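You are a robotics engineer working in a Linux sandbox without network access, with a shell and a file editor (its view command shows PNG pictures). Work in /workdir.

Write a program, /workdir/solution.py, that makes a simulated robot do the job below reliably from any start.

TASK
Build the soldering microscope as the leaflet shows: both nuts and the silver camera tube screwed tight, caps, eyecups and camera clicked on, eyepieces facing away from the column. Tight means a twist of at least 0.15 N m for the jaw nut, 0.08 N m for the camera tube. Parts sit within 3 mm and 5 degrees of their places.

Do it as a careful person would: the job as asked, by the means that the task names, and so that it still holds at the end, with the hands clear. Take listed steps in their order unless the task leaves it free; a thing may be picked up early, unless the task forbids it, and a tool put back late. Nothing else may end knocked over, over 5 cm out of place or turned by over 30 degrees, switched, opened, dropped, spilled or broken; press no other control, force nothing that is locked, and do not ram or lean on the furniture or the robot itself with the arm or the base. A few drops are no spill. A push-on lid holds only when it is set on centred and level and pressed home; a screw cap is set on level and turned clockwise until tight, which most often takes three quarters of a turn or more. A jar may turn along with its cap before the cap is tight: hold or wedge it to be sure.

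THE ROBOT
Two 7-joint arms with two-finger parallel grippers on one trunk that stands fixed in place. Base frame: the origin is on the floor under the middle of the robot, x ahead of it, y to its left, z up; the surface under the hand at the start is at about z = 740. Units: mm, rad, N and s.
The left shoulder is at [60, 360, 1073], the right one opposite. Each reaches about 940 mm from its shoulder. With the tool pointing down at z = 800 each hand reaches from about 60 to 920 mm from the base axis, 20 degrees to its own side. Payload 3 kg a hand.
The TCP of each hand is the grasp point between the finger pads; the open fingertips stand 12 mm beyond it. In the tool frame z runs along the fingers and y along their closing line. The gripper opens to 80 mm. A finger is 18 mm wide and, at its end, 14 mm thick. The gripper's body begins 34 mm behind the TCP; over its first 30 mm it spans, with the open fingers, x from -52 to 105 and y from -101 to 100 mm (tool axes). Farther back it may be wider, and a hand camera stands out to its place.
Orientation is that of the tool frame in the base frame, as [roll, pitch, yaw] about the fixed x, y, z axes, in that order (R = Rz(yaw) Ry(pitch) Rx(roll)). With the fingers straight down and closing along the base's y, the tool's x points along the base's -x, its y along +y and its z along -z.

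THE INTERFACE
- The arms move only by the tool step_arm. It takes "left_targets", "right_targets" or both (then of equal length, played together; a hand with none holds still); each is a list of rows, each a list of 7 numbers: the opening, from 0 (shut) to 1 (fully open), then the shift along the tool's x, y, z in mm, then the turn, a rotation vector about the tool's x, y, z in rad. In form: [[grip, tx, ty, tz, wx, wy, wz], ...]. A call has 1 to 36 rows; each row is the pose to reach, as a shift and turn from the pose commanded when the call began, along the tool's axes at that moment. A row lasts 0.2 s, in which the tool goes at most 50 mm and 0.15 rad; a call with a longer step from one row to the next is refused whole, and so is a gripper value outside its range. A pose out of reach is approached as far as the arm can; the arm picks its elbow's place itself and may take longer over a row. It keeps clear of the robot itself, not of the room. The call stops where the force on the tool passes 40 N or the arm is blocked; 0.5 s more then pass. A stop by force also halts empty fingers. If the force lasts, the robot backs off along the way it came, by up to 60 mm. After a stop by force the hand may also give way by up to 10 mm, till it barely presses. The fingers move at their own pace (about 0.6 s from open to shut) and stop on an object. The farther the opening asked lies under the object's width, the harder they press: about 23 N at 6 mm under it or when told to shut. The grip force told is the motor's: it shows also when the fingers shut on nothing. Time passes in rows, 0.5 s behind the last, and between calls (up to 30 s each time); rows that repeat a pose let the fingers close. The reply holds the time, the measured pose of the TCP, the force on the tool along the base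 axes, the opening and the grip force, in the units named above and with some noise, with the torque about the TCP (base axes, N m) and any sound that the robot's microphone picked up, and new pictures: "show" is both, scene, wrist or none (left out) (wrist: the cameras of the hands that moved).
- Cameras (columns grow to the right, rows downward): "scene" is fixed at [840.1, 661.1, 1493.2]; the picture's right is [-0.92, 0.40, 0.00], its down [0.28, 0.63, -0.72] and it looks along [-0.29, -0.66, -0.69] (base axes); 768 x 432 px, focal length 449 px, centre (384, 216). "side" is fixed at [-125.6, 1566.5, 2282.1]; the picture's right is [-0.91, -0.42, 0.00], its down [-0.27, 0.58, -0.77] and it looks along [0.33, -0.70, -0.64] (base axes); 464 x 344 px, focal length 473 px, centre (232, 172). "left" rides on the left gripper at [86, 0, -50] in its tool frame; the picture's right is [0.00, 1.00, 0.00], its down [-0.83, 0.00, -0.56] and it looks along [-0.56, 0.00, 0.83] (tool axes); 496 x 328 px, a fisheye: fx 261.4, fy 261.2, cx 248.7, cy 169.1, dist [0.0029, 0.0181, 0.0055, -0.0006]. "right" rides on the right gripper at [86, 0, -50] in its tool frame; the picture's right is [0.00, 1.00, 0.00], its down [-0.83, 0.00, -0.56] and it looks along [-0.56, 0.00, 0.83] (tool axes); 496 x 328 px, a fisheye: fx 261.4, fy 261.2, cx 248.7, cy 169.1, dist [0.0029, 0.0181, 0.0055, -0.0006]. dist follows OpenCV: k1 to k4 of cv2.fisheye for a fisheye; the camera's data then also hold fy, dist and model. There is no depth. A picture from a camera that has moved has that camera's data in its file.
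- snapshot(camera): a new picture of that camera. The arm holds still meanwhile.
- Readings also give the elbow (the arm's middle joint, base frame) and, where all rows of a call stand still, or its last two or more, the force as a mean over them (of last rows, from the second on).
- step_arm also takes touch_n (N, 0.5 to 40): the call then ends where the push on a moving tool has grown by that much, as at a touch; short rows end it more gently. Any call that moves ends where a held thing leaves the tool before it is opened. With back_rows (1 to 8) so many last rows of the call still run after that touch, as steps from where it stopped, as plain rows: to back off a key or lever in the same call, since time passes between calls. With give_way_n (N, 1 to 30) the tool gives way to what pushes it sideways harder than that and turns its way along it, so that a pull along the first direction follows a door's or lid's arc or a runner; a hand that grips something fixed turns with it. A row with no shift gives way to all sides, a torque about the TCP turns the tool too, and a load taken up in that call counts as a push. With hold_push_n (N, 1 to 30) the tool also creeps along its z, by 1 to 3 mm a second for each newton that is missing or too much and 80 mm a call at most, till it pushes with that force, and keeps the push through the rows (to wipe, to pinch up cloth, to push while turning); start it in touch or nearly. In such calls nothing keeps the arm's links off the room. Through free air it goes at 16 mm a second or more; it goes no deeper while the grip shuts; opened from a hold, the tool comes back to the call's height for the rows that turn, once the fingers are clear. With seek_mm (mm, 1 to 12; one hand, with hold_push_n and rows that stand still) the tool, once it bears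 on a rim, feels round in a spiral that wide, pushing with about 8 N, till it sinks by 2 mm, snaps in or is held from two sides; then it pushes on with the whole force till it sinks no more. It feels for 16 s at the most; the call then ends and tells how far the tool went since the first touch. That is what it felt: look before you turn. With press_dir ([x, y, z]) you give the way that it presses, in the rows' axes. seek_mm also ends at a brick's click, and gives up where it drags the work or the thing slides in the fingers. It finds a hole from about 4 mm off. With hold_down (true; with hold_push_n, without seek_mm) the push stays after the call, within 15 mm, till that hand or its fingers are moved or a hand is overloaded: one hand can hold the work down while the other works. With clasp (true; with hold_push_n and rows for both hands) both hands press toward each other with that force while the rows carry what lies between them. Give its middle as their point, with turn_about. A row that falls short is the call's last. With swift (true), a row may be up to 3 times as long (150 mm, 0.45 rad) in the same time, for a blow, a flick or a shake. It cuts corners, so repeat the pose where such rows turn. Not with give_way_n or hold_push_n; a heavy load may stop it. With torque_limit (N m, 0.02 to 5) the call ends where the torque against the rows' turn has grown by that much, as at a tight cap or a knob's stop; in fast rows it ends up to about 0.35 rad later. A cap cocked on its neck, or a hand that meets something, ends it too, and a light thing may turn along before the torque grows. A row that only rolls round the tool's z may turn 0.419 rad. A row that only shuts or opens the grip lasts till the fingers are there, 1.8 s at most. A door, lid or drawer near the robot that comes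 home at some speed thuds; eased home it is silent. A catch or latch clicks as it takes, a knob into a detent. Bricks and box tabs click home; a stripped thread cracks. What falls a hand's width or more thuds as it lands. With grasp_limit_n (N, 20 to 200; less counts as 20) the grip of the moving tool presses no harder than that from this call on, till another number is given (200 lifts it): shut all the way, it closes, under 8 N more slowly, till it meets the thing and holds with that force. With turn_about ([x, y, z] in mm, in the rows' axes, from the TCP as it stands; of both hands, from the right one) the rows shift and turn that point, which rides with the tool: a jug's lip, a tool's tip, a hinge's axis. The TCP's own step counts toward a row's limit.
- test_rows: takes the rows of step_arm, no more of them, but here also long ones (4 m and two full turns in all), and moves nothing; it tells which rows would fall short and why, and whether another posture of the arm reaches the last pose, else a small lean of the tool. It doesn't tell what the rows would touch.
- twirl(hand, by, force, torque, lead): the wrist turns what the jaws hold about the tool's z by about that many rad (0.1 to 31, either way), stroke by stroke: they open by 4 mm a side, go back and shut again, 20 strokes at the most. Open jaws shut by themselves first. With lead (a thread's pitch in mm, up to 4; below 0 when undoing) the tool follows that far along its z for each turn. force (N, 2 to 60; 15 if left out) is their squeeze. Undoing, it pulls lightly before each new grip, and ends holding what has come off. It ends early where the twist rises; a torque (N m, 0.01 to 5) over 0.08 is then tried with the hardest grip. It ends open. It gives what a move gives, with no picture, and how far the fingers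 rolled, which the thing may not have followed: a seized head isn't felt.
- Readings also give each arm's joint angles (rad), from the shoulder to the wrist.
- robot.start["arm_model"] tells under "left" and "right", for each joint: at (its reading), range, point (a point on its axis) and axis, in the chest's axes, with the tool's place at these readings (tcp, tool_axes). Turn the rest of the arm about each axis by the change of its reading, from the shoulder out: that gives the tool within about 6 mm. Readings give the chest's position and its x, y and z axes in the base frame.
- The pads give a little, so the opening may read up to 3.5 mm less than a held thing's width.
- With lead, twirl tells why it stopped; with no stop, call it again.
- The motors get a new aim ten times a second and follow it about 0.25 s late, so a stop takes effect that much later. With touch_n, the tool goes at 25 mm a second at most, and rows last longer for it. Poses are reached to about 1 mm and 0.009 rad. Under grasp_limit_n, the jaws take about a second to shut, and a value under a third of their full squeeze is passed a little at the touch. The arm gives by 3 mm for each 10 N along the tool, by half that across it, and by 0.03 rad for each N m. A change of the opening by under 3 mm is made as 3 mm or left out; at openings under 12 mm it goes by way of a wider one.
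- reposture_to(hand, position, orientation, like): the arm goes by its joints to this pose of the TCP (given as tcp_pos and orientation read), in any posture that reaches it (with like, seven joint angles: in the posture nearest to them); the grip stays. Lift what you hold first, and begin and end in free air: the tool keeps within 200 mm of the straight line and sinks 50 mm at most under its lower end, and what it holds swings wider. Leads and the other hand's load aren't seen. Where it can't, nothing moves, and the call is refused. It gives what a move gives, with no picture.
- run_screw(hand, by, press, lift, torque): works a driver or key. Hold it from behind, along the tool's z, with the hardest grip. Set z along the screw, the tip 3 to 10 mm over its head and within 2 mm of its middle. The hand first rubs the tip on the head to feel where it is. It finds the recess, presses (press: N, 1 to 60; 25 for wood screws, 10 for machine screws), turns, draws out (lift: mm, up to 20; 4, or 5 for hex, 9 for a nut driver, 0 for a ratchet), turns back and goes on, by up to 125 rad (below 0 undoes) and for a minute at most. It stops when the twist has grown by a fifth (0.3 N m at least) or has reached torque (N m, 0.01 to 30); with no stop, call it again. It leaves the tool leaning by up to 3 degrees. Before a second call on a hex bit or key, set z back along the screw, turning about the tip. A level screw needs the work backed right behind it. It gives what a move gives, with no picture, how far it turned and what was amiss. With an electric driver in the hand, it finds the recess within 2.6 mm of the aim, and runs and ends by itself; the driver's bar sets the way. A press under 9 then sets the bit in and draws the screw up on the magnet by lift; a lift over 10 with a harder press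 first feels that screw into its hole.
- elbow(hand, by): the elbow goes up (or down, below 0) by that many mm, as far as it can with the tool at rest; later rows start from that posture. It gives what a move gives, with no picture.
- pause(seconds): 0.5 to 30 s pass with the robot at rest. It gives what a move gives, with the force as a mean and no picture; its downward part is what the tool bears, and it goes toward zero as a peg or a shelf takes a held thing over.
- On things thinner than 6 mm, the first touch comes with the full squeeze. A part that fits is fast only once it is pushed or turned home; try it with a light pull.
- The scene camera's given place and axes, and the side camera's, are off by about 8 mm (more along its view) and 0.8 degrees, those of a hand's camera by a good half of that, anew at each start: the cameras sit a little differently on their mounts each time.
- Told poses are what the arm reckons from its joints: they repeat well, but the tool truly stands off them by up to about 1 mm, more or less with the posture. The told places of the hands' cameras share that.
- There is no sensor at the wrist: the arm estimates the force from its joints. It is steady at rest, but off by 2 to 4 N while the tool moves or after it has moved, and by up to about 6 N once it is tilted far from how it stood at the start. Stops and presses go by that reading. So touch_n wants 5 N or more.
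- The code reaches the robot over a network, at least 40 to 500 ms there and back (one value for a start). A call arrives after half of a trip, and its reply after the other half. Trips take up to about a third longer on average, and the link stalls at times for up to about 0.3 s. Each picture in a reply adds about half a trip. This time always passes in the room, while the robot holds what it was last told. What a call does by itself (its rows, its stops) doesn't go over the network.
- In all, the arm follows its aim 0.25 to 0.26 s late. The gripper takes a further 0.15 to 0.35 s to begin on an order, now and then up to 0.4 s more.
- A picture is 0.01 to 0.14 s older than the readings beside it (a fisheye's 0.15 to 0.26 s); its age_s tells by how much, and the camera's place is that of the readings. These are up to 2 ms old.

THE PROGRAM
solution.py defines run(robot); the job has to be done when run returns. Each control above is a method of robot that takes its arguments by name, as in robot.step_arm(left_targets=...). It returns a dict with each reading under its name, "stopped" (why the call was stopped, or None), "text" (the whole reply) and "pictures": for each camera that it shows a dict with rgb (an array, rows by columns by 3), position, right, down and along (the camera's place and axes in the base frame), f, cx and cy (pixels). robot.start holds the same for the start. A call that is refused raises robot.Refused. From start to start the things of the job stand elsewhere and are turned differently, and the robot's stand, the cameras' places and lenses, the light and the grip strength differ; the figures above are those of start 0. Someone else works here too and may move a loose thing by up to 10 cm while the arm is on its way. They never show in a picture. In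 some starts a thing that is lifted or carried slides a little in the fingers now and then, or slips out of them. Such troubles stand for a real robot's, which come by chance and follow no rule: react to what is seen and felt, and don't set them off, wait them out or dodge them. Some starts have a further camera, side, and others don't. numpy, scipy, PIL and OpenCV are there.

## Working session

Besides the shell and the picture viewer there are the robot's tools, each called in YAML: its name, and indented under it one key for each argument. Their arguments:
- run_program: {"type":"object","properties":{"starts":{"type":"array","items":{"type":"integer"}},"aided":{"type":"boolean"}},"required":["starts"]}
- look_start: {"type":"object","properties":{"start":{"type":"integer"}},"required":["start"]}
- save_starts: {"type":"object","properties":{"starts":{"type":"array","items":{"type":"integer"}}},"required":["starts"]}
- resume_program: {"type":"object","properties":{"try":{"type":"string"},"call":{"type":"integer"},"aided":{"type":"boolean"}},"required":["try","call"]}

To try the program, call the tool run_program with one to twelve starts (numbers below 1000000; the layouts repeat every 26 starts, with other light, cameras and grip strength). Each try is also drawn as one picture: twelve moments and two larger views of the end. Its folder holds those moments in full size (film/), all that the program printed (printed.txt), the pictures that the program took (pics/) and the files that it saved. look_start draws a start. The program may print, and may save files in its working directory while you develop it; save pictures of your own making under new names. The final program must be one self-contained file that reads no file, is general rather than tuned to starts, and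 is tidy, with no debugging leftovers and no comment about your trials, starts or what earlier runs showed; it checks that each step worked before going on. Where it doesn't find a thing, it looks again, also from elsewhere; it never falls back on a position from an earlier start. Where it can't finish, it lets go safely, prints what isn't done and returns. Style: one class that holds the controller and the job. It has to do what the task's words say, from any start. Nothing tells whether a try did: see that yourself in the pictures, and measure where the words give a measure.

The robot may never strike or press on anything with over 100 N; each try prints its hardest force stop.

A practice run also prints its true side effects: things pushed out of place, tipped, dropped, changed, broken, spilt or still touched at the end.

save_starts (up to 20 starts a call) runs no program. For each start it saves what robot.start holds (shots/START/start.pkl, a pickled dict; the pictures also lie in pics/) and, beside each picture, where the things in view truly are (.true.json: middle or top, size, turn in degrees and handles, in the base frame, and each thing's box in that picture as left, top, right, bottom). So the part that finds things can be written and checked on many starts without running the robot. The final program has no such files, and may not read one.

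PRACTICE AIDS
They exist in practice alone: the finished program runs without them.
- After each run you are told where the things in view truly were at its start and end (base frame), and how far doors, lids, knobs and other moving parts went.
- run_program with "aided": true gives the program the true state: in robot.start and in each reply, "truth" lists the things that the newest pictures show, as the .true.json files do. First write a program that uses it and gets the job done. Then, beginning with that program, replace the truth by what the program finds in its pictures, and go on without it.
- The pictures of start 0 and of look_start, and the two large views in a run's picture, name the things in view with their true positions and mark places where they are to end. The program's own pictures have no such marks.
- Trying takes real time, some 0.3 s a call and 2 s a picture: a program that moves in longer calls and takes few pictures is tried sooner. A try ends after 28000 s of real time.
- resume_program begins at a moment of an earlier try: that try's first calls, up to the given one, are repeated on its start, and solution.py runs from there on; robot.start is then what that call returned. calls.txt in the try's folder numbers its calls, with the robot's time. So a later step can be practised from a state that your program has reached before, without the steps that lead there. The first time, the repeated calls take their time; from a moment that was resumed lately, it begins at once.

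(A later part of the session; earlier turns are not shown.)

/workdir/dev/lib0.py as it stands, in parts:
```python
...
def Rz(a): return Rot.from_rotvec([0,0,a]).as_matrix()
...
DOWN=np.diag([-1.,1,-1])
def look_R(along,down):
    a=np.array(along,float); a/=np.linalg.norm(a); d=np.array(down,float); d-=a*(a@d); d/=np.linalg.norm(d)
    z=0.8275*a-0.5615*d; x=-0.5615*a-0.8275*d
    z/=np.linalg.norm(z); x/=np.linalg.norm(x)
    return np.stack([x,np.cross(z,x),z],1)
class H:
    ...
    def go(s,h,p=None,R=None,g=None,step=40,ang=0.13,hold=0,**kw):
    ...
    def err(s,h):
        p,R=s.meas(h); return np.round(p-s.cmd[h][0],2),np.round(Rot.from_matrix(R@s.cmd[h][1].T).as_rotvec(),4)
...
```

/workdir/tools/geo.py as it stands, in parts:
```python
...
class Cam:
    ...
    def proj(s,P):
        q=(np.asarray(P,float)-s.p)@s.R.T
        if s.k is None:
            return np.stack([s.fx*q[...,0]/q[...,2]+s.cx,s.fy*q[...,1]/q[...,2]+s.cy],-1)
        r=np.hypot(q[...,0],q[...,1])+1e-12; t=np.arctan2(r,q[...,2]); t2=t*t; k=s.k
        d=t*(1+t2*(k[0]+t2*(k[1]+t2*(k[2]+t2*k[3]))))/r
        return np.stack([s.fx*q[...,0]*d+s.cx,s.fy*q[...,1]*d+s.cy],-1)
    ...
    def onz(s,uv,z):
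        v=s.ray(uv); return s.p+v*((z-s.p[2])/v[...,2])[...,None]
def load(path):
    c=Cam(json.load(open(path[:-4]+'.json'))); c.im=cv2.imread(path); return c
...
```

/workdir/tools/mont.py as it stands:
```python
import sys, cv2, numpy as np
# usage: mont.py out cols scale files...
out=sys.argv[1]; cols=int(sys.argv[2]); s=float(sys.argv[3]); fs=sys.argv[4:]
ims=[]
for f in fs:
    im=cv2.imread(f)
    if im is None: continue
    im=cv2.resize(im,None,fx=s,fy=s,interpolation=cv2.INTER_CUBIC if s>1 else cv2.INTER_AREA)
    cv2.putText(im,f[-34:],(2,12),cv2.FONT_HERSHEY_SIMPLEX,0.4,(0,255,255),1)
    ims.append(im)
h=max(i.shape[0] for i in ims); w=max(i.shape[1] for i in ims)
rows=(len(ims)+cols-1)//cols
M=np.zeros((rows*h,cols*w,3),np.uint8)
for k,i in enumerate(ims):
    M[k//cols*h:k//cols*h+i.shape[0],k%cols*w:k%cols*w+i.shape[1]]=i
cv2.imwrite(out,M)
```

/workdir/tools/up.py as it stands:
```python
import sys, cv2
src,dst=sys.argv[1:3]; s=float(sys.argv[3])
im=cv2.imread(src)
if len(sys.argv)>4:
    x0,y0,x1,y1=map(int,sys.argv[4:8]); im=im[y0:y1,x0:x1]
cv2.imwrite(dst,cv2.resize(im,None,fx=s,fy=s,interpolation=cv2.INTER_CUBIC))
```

View /workdir/view/l1.png

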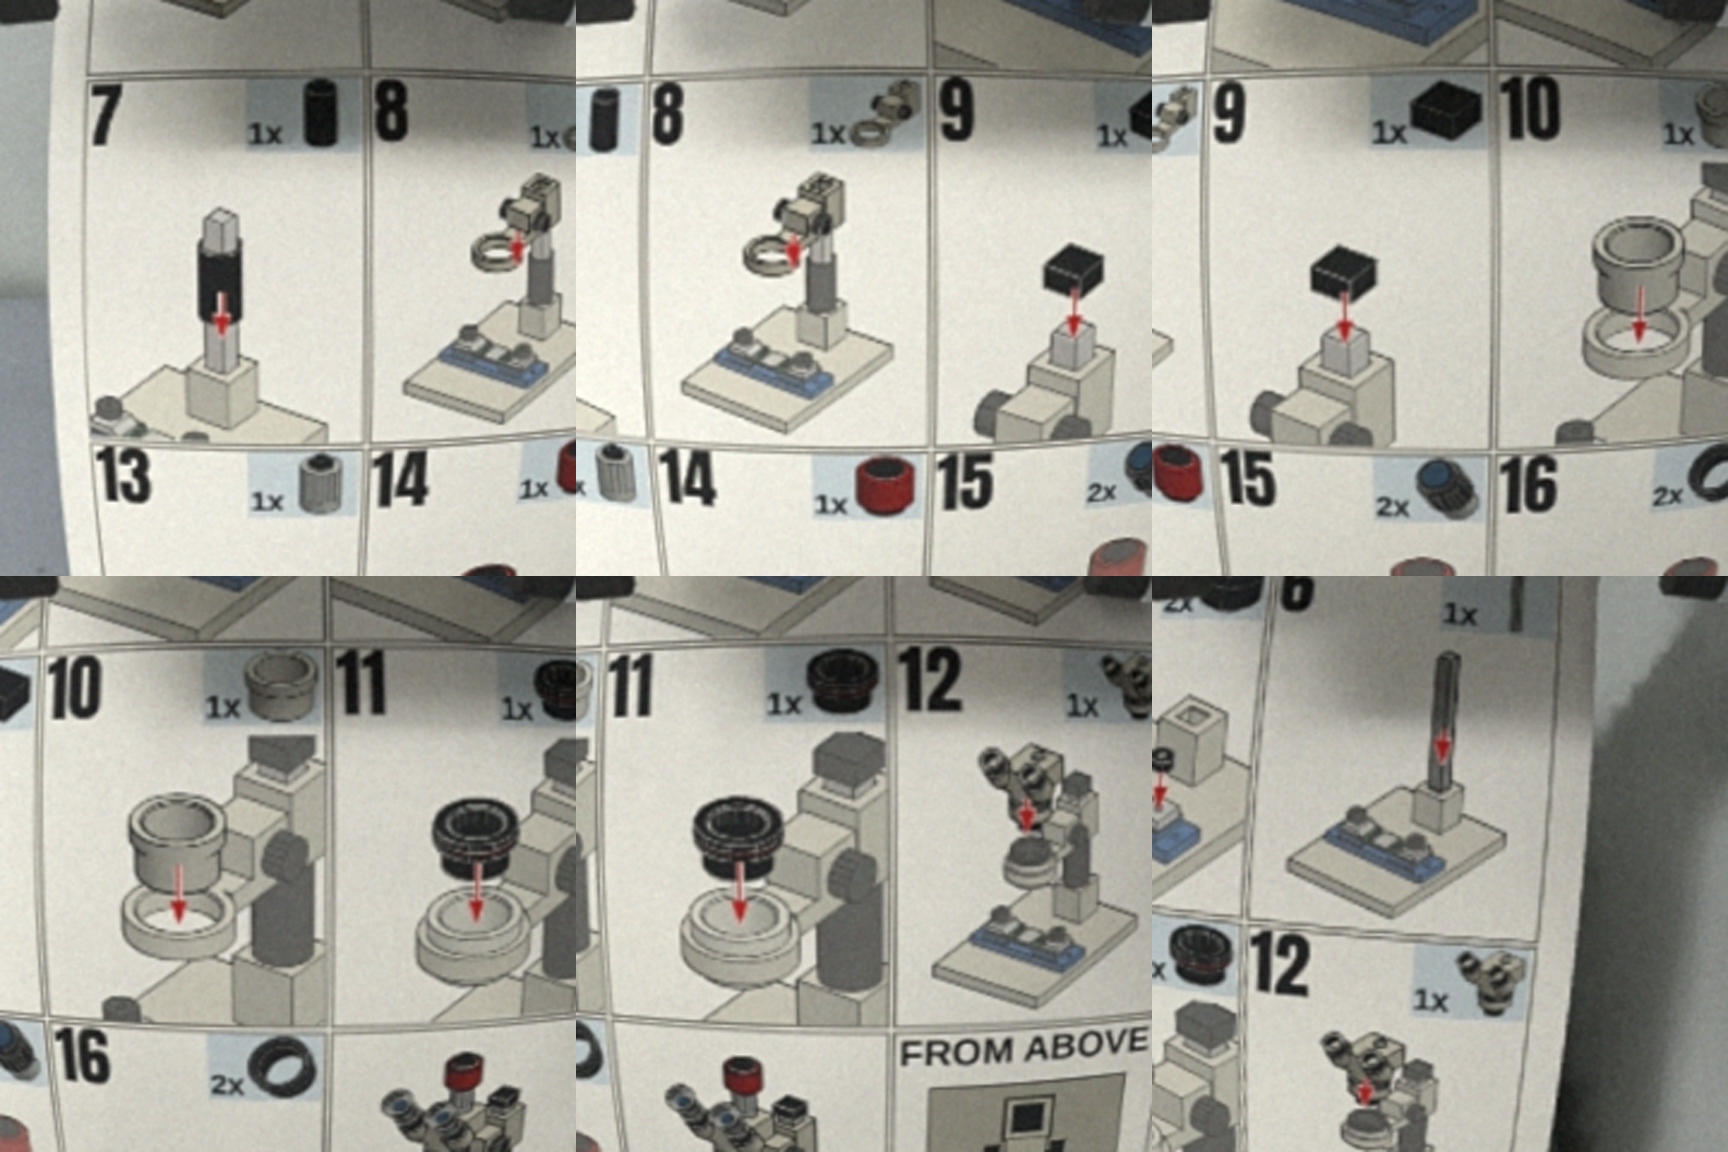

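View /workdir/view/l2.png

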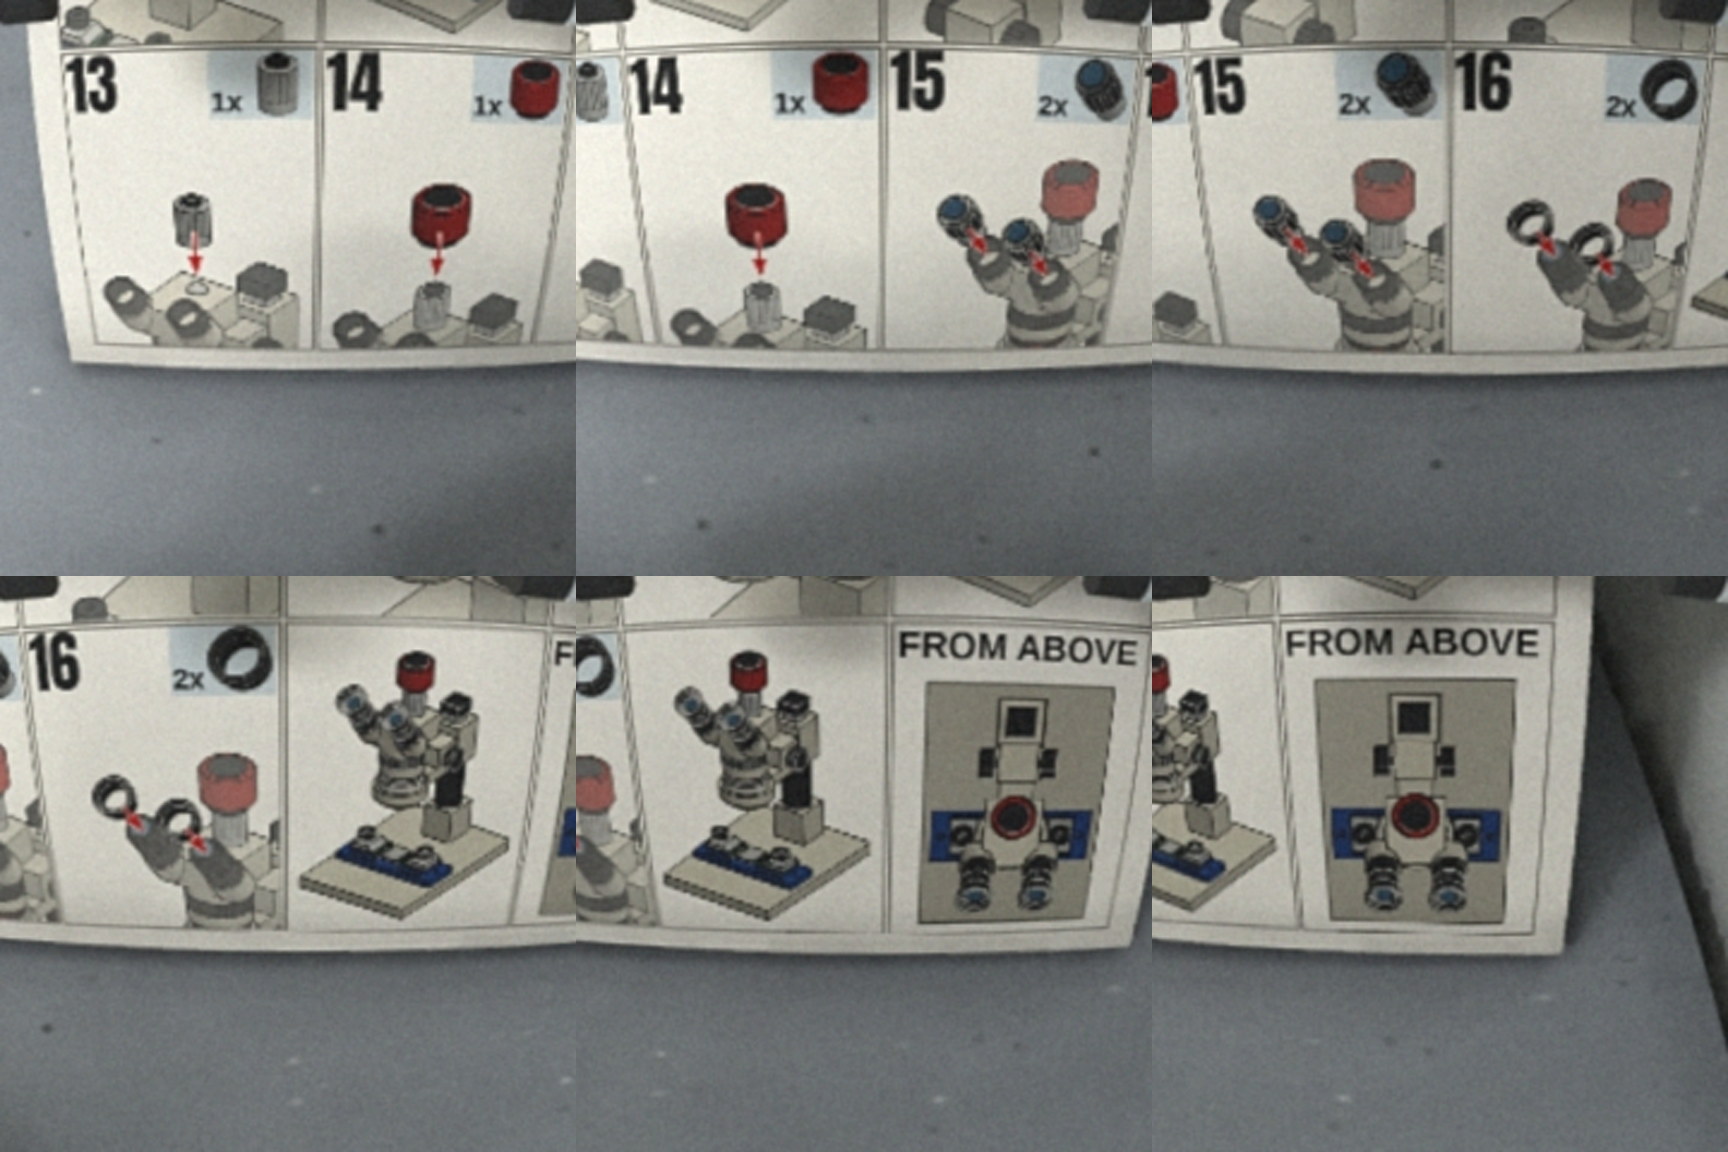

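```bash
cd /workdir
cat > dev/e2.py <<'E'
def run(robot):
    m=H(robot)
    tall=[((672,153),45,945),((659,-211),70,870),((376,-44),22,810),((817,225),90,800),((672,-24),32,810),((780,29),17,790),((407,-263),17,790)]
    def clear(p,R):
        g=np.array([[x,y,z] for x in (-52,0,50,105) for y in np.linspace(-101,101,9) for z in (-34,-64,-100) if x<40 or abs(y)<40]+[[x,y,z] for x in(-9,9) for y in (-55,-40,40,55) for z in (12,-10)])
        q=p+g@R.T
        if q[:,2].min()<785 or q[:,1].min()<-590: return False
        if ((q[:,1]<-140)&(q[:,0]>740+0.5*(q[:,2]-740))).any(): return False
        for c,r,t in tall:
            if ((np.hypot(*(q[:,:2]-c).T)<r+20)&(q[:,2]<t+12)).any(): return False
        return True
    P=robot.start['pictures']
    parts=[('right','tube',(385,-335,750),115),('right','camera',(420,-540,760),125),('right','lens',(523,-427,760),125),('right','ring',(663,-347,765),130),
      ('right','nut',(456,-268,750),115),('right','cup',(490,-180,750),115),('right','head',(659,-211,850),150),
      ('left','sleeve',(376,-44,800),125),('left','board',(411,151,752),115),('left','jaw',(541,398,745),115),('left','holder',(540,263,755),140),('left','cap',(493,129,750),120),
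      ('left','arm',(817,225,780),150),('left','eyep',(780,29,775),120),('left','socket',(660,-24,790),140),('left','column',(672,153,930),130)]
    k=0; prev='right'
    m.go('left',[400,350,1080])
    for h,name,t,d in parts:
        if h!=prev: m.go('right',[450,-400,1080],DOWN); prev=h
        t=np.array(t,float)
        for yaw,el in ((0,0),(0,45),(80,40),(-80,40)):
            for dy in (0,20,-20,40,-40):
                for dd in (0,20,45,80):
                    a=Rz(np.radians(yaw+dy))@[np.sin(np.radians(el)),0,-np.cos(np.radians(el))]
                    dn=Rz(np.radians(yaw+dy))@[1,0,1.]
                    R=look_R(Rz(np.radians(yaw+dy))@[np.sin(np.radians(el+(15 if el==0 else 5))),0,-np.cos(np.radians(el+(15 if el==0 else 5)))],dn)
                    p=t-a*(d+dd)-R@[86,0,-50]
                    if clear(p,R): break
                else: continue
                break
            else:
                print('skip',name,yaw,el); continue
            c=m.cmd[h][0]
            m.go(h,[c[0],c[1],max(c[2],1000)],step=50)
            m.go(h,[p[0],p[1],max(p[2],1000)],R,step=50,ang=0.149)
            r=m.go(h,p,R,hold=2,show='wrist',step=50)
            pic=r['pictures'][h]
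            pickle.dump(({k_:v for k_,v in r.items()},h,name,t),open(f'v{k:03d}.pkl','wb')); k+=1
            print(k-1,name,yaw+dy,el,dd,m.err(h))
        c=m.cmd[h][0]; m.go(h,[c[0],c[1],max(c[2],1000)],step=50)
E
cat dev/lib0.py dev/e2.py > solution.py
python3 - <<'E'
import sys; sys.path.insert(0,'tools')
from geo import *
r=load('shots/0/pics/000_right.png'); l=load('shots/0/pics/000_left.png')
print(r.onz([323/3,85/3],760), r.onz([1020/3,68/3],750),r.onz([970/3,202/3],750), l.onz([22/3,137/3],752))
E
python3 tools/mont.py view/a.png 5 0.7 shots/{0,1,2,3,4,5,6,7,8,9,10,11,12,13,14,15,16,17,18,19,20,21,22,23,24}/pics/000_right.png
```

```text
[ 478.5906823  -522.12976655  760.        ] [ 481.36211786 -188.42556899  750.        ] [ 550.58877895 -207.59010292  750.        ] [ 384.626617   -326.88837889  752.        ]
```

View /workdir/view/a.png

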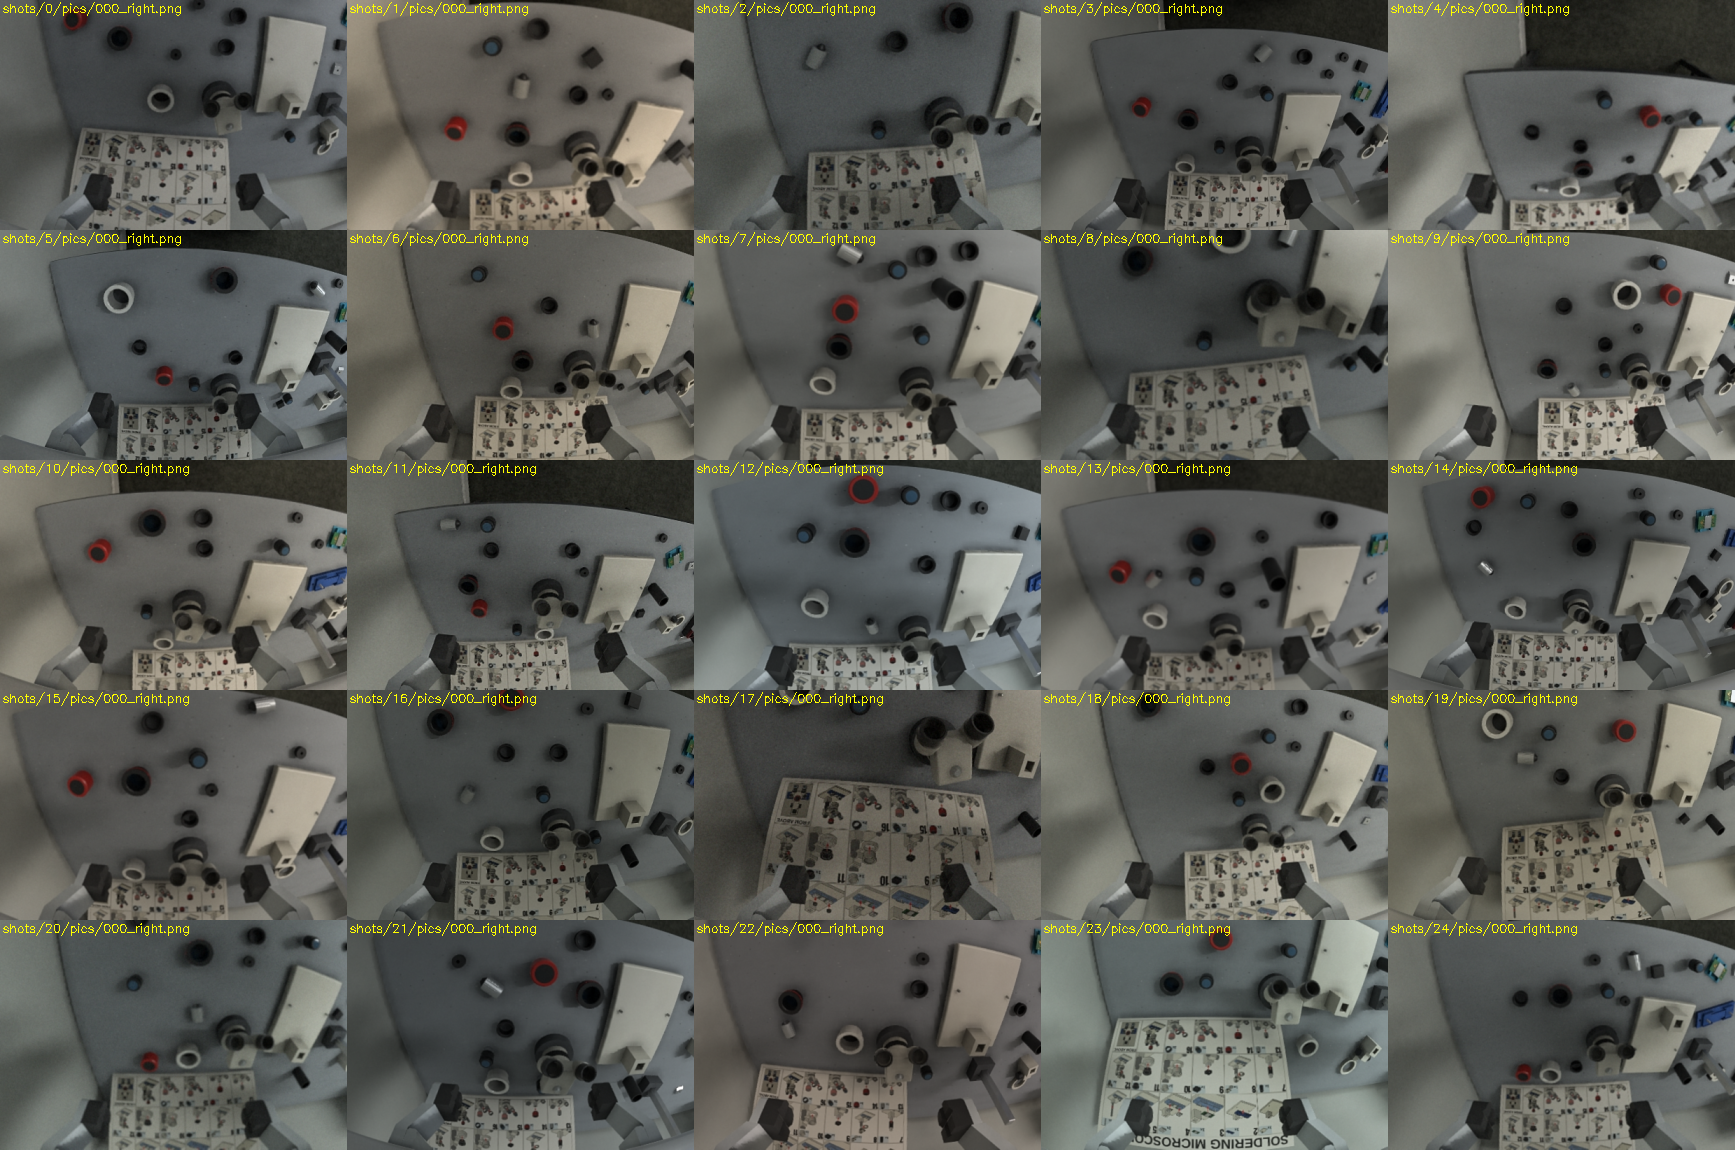

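```bash
cd /workdir; sed -i 's/(385,-335,750)/(385,-327,750)/; s/(420,-540,760)/(478,-522,760)/; s/(490,-180,750)/(481,-188,750)/' dev/e2.py; cat dev/lib0.py dev/e2.py > solution.py
```

```text
(no output)
```

run_program:
  starts: [0]
  aided: true

```text
start 0: the program ran to its end; ended at 441 s after 198 calls; force stops 1, the hardest at 40 N; side effects: none; picture: runs/004_start0/film.png
truly, at the start (base frame, mm): microscope base middle [581.0, -29.0, 775.0], turned -87.0 degrees; board holder middle [540.0, 263.0, 758.0], turned 55.0 degrees; phone circuit board middle [411.0, 151.0, 754.0], turned -99.0 degrees; holder jaw middle [541.0, 398.0, 745.0], turned 149.0 degrees; holder jaw middle [562.0, 145.0, 745.0], turned -2.0 degrees; square column middle [672.0, 153.0, 845.0], turned -84.0 degrees; height sleeve middle [376.0, -44.0, 775.0], turned -113.0 degrees; focus arm middle [817.0, 225.0, 769.0], turned 118.0 degrees; ring light middle [663.0, -347.0, 758.0], turned -34.0 degrees; objective lens middle [523.0, -427.0, 754.0], turned -87.0 degrees; microscope head middle [659.0, -211.0, 806.0], turned -75.0 degrees; eyepiece middle [780.0, 29.0, 763.0], turned -21.0 degrees; eyepiece middle [407.0, -263.0, 763.0], turned -179.0 degrees; jaw nut middle [565.0, -313.0, 747.0], turned 55.0 degrees; jaw nut middle [456.0, -268.0, 747.0], turned -110.0 degrees; column cap middle [493.0, 129.0, 748.0], turned 97.0 degrees
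truly, at the end (base frame, mm): microscope base middle [581.0, -29.0, 775.0], turned -87.0 degrees; board holder middle [540.0, 263.0, 758.0], turned 55.0 degrees; phone circuit board middle [411.0, 151.0, 754.0], turned -99.0 degrees; holder jaw middle [541.0, 398.0, 745.0], turned 149.0 degrees; holder jaw middle [562.0, 145.0, 745.0], turned -2.0 degrees; square column middle [672.0, 153.0, 845.0], turned -84.0 degrees; height sleeve middle [376.0, -44.0, 775.0], turned -113.0 degrees; focus arm middle [817.0, 225.0, 769.0], turned 118.0 degrees; ring light middle [663.0, -347.0, 758.0], turned -34.0 degrees; objective lens middle [523.0, -427.0, 754.0], turned -87.0 degrees; microscope head middle [659.0, -211.0, 806.0], turned -75.0 degrees; eyepiece middle [780.0, 29.0, 763.0], turned -21.0 degrees; eyepiece middle [407.0, -263.0, 763.0], turned -179.0 degrees; jaw nut middle [565.0, -313.0, 747.0], turned 55.0 degrees; jaw nut middle [456.0, -268.0, 747.0], turned -110.0 degrees; column cap middle [493.0, 129.0, 748.0], turned 97.0 degrees
ray([-0.06, -0.55, -0.56]), array([-0.0005, -0.0017,  0.001 ]))
33 jaw 0 0 20 (array([-0.13, -0.2 , -0.45]), array([-0.0015,  0.0006,  0.0021]))
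34 jaw 0 45 0 (array([ 0.33, -0.3 , -0.59]), array([-0.0006, -0.0005,  0.0014]))
35 jaw 80 40 0 (array([-0.16,  0.15,  0.14]), array([-0.0021,  0.001 ,  0.0004]))
36 jaw -80 40 0 (array([-0.36,  0.05, -0.56]), array([ 0.0009,  0.0018, -0.0006]))
37 holder 40 0 0 (array([-0.06, -0.27, -0.35]), array([-0.0017, -0.0032, -0.0024]))
38 holder 0 45 0 (array([-0.39,  0.2 ,  0.13]), array([0.0006, 0.0005, 0.0038]))
39 holder 80 40 0 (array([-0.07, -0.22, -0.61]), array([-0.0011,  0.0008,  0.0024]))
40 holder -80 40 0 (array([-0.27, -0.38, -0.91]), array([ 0.0028, -0.0031,  0.0033]))
skip cap 0 0
41 cap 0 45 0 (array([ 0.47,  0.1 , -0.03]), array([ 0.0015,  0.0005, -0.0032]))
42 cap 80 40 0 (array([-0.31, -0.08, -0.29]), array([ 0.0005, -0.0017, -0.001 ]))
43 cap -80 40 0 (array([-0.61, -0.22,  0.31]), array([0.0019, 0.0019, 0.0014]))
44 arm 0 0 0 (array([-82.93, -41.7 ,   0.95]), array([-0.0895, -0.1079, -0.3307]))
stopped stopped in row 4 (left hand): the force on the tool passed its limit at 40 N (the readings are from after the stop); the commanded pose is now the measured one
45 arm -20 45 0 (array([0., 0., 0.]), array([0., 0., 0.]))
46 arm 80 40 0 (array([ 0.34,  0.21, -0.17]), array([ 0.0057, -0.0066, -0.0007]))
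47 arm -80 40 80 (array([-0.03, -0.05, -0.06]), array([ 0.0012, -0.0054,  0.0027]))
48 eyep 0 0 0 (array([-17.93, 137.4 , 126.95]), array([-0.2187, -0.2728, -0.836 ]))
49 eyep 0 45 0 (array([ -0.63, 178.5 , 108.47]), array([-0.2164, -0.2766, -0.8355]))
50 eyep 80 40 45 (array([ -9.68, 201.31, 103.83]), array([-0.2167, -0.2706, -0.8317]))
51 eyep -80 40 0 (array([ -9.51, 189.68, 107.51]), array([-0.2195, -0.2746, -0.834 ]))
52 socket 0 0 0 (array([-19.63, 248.5 ,  90.45]), array([-0.2193, -0.2703, -0.8336]))
53 socket 0 45 0 (array([  2.91, 298.8 ,  68.13]), array([-0.2188, -0.2734, -0.8352]))
54 socket 80 40 20 (array([ -6.14, 305.34,  68.67]), array([-0.2159, -0.2758, -0.8308]))
55 socket -60 40 0 (array([ -0.94, 296.96,  70.39]), array([-0.2208, -0.2737, -0.8349]))
56 column 0 0 0 (array([ 88.77, 217.5 ,  72.75]), array([-0.2167, -0.2739, -0.8292]))
57 column 0 45 0 (array([144.14, 227.1 ,  69.3 ]), array([ 0.0143,  0.2422, -0.8638]))
58 column 80 40 0 (array([147.81, 217.15,  70.45]), array([-0.1387,  0.1282, -2.1861]))
59 column -80 40 0 (array([141.61, 238.85,  70.25]), array([0.0572, 0.1416, 0.1447]))
```

```bash
cd /workdir; cut -c1-60 runs/004_start0/printed.txt | head -40; cat > tools/crops.py <<'E'
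import sys,pickle,cv2,numpy as np
sys.path.insert(0,'tools')
from geo import *
def crop(run,k,half=70,s=3.2,gain=1.6):
    r,h,name,t=pickle.load(open(f'{run}/v{k:03d}.pkl','rb'))
    p=r['pictures'][h]; c=Cam(p); u=c.proj(t)
    im=p['rgb'][...,::-1].astype(np.float32)
    M=np.array([[s,0,s*(half-u[0])],[0,s,s*(half-u[1])]])
    o=cv2.warpAffine(im,M,(int(2*half*s),)*2,flags=cv2.INTER_CUBIC)
    o=(255*np.clip(o*gain/255,0,1)**0.75).astype(np.uint8)
    o=cv2.rotate(o,cv2.ROTATE_180)
    cv2.putText(o,f'{k} {name}',(2,14),cv2.FONT_HERSHEY_SIMPLEX,0.5,(0,255,255),1)
    return o
if __name__=='__main__':
    run,out,cols,half,s=sys.argv[1:6]; cols=int(cols)
    ims=[crop(run,int(k),int(half),float(s),1.3) for k in sys.argv[6:]]
    while len(ims)%cols: ims.append(ims[0]*0)
    cv2.imwrite(out,np.vstack([np.hstack(ims[i:i+cols]) for i in range(0,len(ims),cols)]))
E
python3 tools/crops.py runs/004_start0 view/a.png 5 75 2.3 {0..19}
```

```text
0 tube 0 0 45 (array([-0.53, -0.3 , -0.05]), array([ 0.0004,
1 tube 0 45 20 (array([ 0.08, -0.4 , -0.43]), array([ 0.0006
2 tube 80 40 0 (array([-0.06, -0.25, -0.36]), array([-0.0011
3 tube -80 40 0 (array([-0.16, -0.65, -0.06]), array([-0.005
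4 camera 40 0 0 (array([ 0.14, -0.07,  0.25]), array([-0.000
skip camera 0 45
skip camera 80 40
5 camera -80 40 20 (array([0.18, 0.16, 0.26]), array([-0.005
6 lens 0 0 0 (array([ 0.47, -0.1 , -0.35]), array([-0.0004, 
7 lens 0 45 0 (array([-0.79, -0.6 ,  0.44]), array([-0.0006,
8 lens 80 40 0 (array([-0.65, -0.72, -0.12]), array([-0.0011
9 lens -80 40 0 (array([-0.65, -0.08,  0.28]), array([ 0.000
10 ring 0 0 45 (array([0.17, 0.  , 0.05]), array([0.0006, 0.
11 ring 20 45 45 (array([-0.79, -0.24, -0.02]), array([-0.00
12 ring 80 40 20 (array([ 0.14, -0.79,  0.03]), array([0.001
skip ring -80 40
13 nut 0 0 80 (array([ 0.27, -0.7 , -0.25]), array([0.0034, 
14 nut 0 45 0 (array([-0.17, -0.4 ,  0.11]), array([-0.0015,
15 nut 80 40 20 (array([ 0.17, -0.09,  0.02]), array([0.0001
16 nut -80 40 20 (array([-0.13, -1.01,  0.42]), array([ 0.00
17 cup 0 0 80 (array([-0.73, -0.2 ,  0.05]), array([-0.0004,
18 cup 0 45 0 (array([-0.77, -0.9 ,  0.11]), array([ 0.0015,
19 cup 80 40 80 (array([-0.13, -0.1 , -0.35]), array([-0.002
20 cup -80 40 45 (array([-0.44, -0.24,  0.17]), array([-0.00
21 head 0 0 0 (array([-0.03,  0.  , -0.35]), array([0.0006, 
22 head 0 45 0 (array([-0.62, -0.1 , -0.74]), array([-0.0015
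23 head 80 40 0 (array([-0.56, -0.39,  0.23]), array([-0.001
24 head -80 40 0 (array([-0.46, -0.31,  0.33]), array([-0.00
25 sleeve 0 0 0 (array([ 0.17,  0.  , -0.05]), array([-0.001
26 sleeve 0 45 0 (array([-0.19,  0.  , -0.16]), array([ 0.00
27 sleeve 80 40 0 (array([-0.45, -0.22,  0.18]), array([-0.0
28 sleeve -80 40 0 (array([-0.55, -0.68,  0.08]), array([-0.
29 board 0 0 20 (array([-0.83, -0.1 ,  0.05]), array([-0.003
30 board 0 45 0 (array([ 0.03, -0.7 , -0.09]), array([0.0015
31 board 80 40 0 (array([-0.36, -0.55, -0.06]), array([ 0.00
32 board -80 40 0 (array([-0.06, -0.55, -0.56]), array([-0.0
33 jaw 0 0 20 (array([-0.13, -0.2 , -0.45]), array([-0.0015,
34 jaw 0 45 0 (array([ 0.33, -0.3 , -0.59]), array([-0.0006,
35 jaw 80 40 0 (array([-0.16,  0.15,  0.14]), array([-0.0021
36 jaw -80 40 0 (array([-0.36,  0.05, -0.56]), array([ 0.000
```

View /workdir/view/a.png

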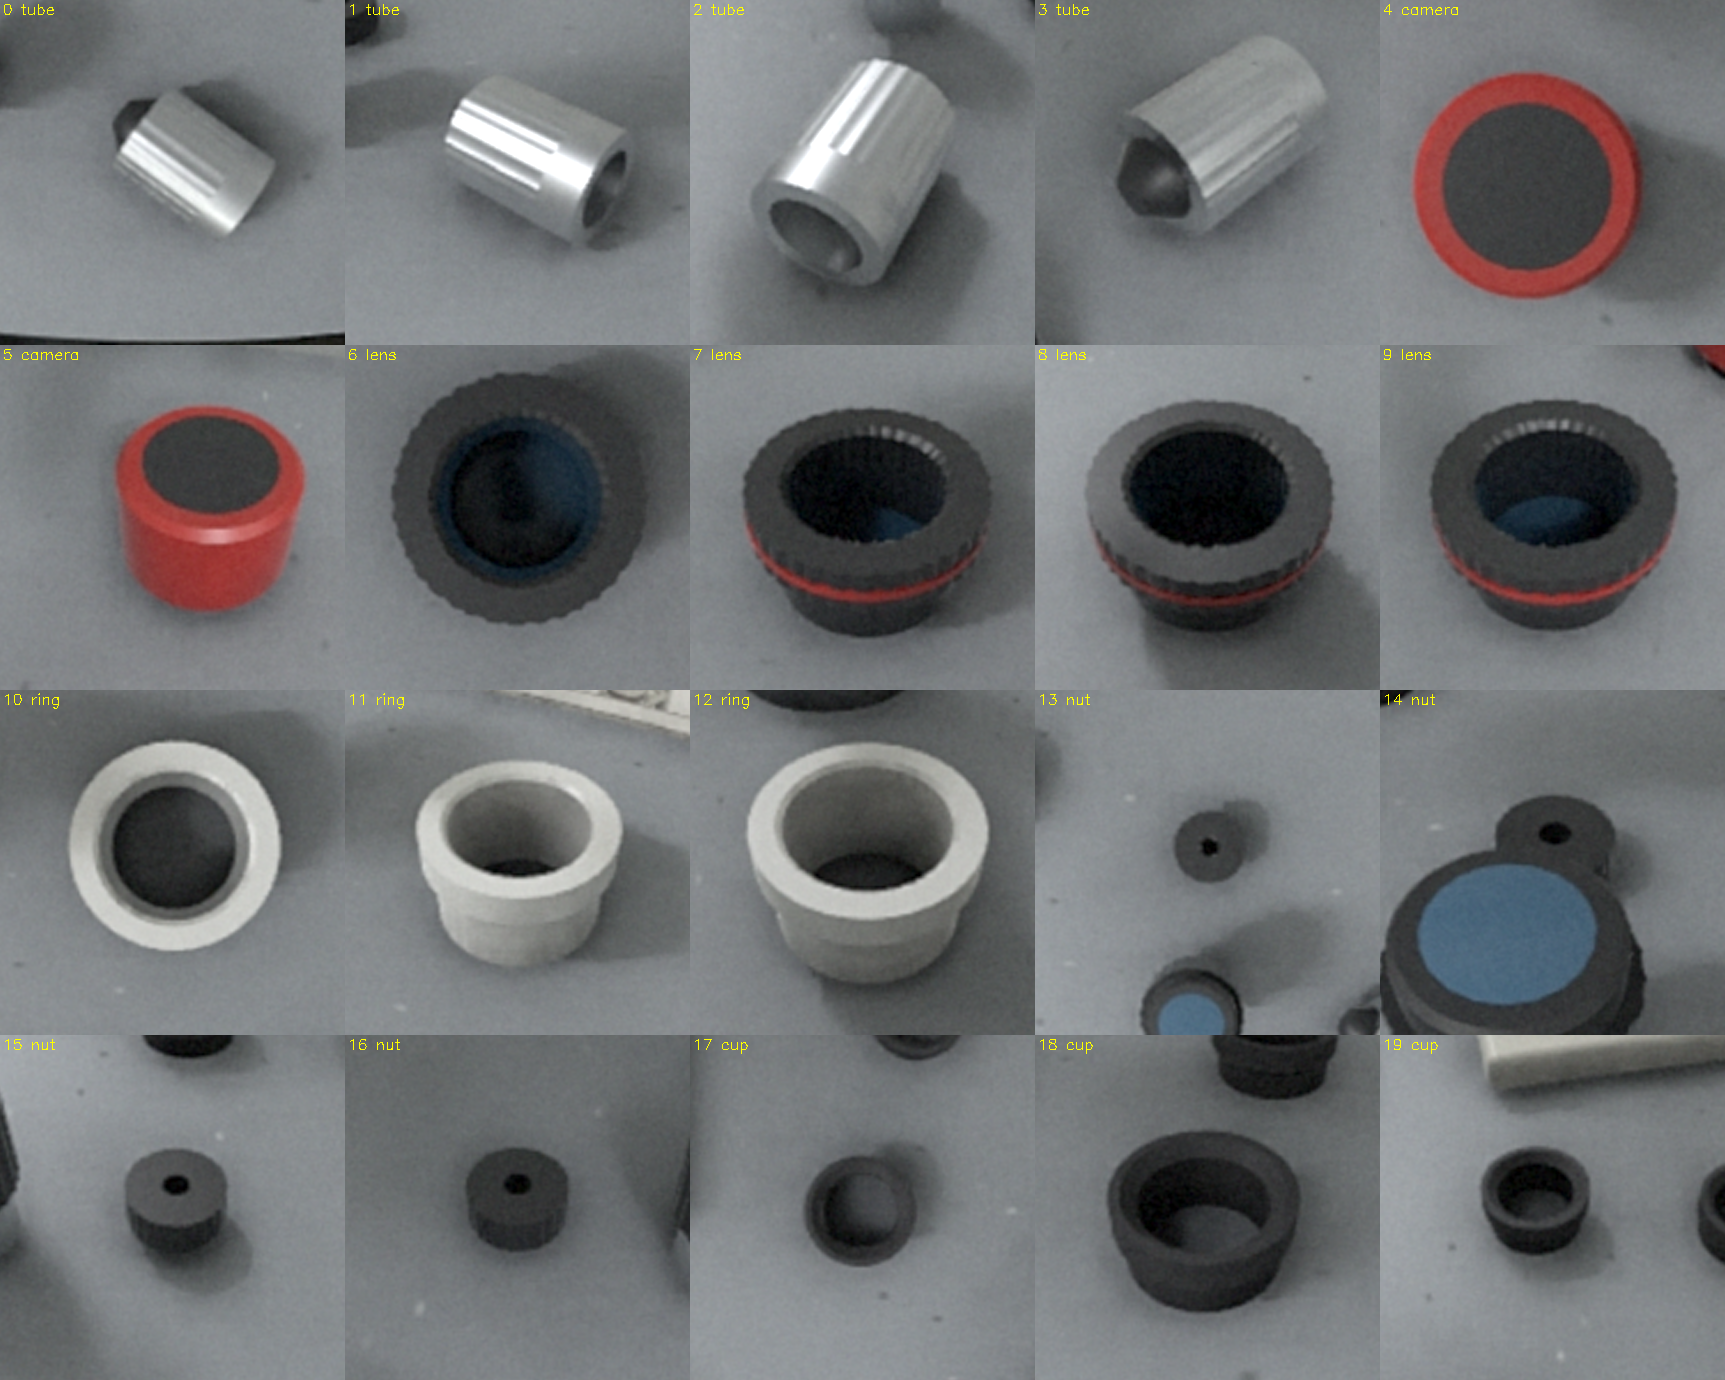

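```bash
cd /workdir; python3 tools/crops.py runs/004_start0 view/a.png 4 150 1.45 21 22 23 24 37 38 39 40 44 45 46 47; python3 tools/crops.py runs/004_start0 view/b.png 5 85 2.05 {25..36} 41 42 43
```

```text
(no output)
```

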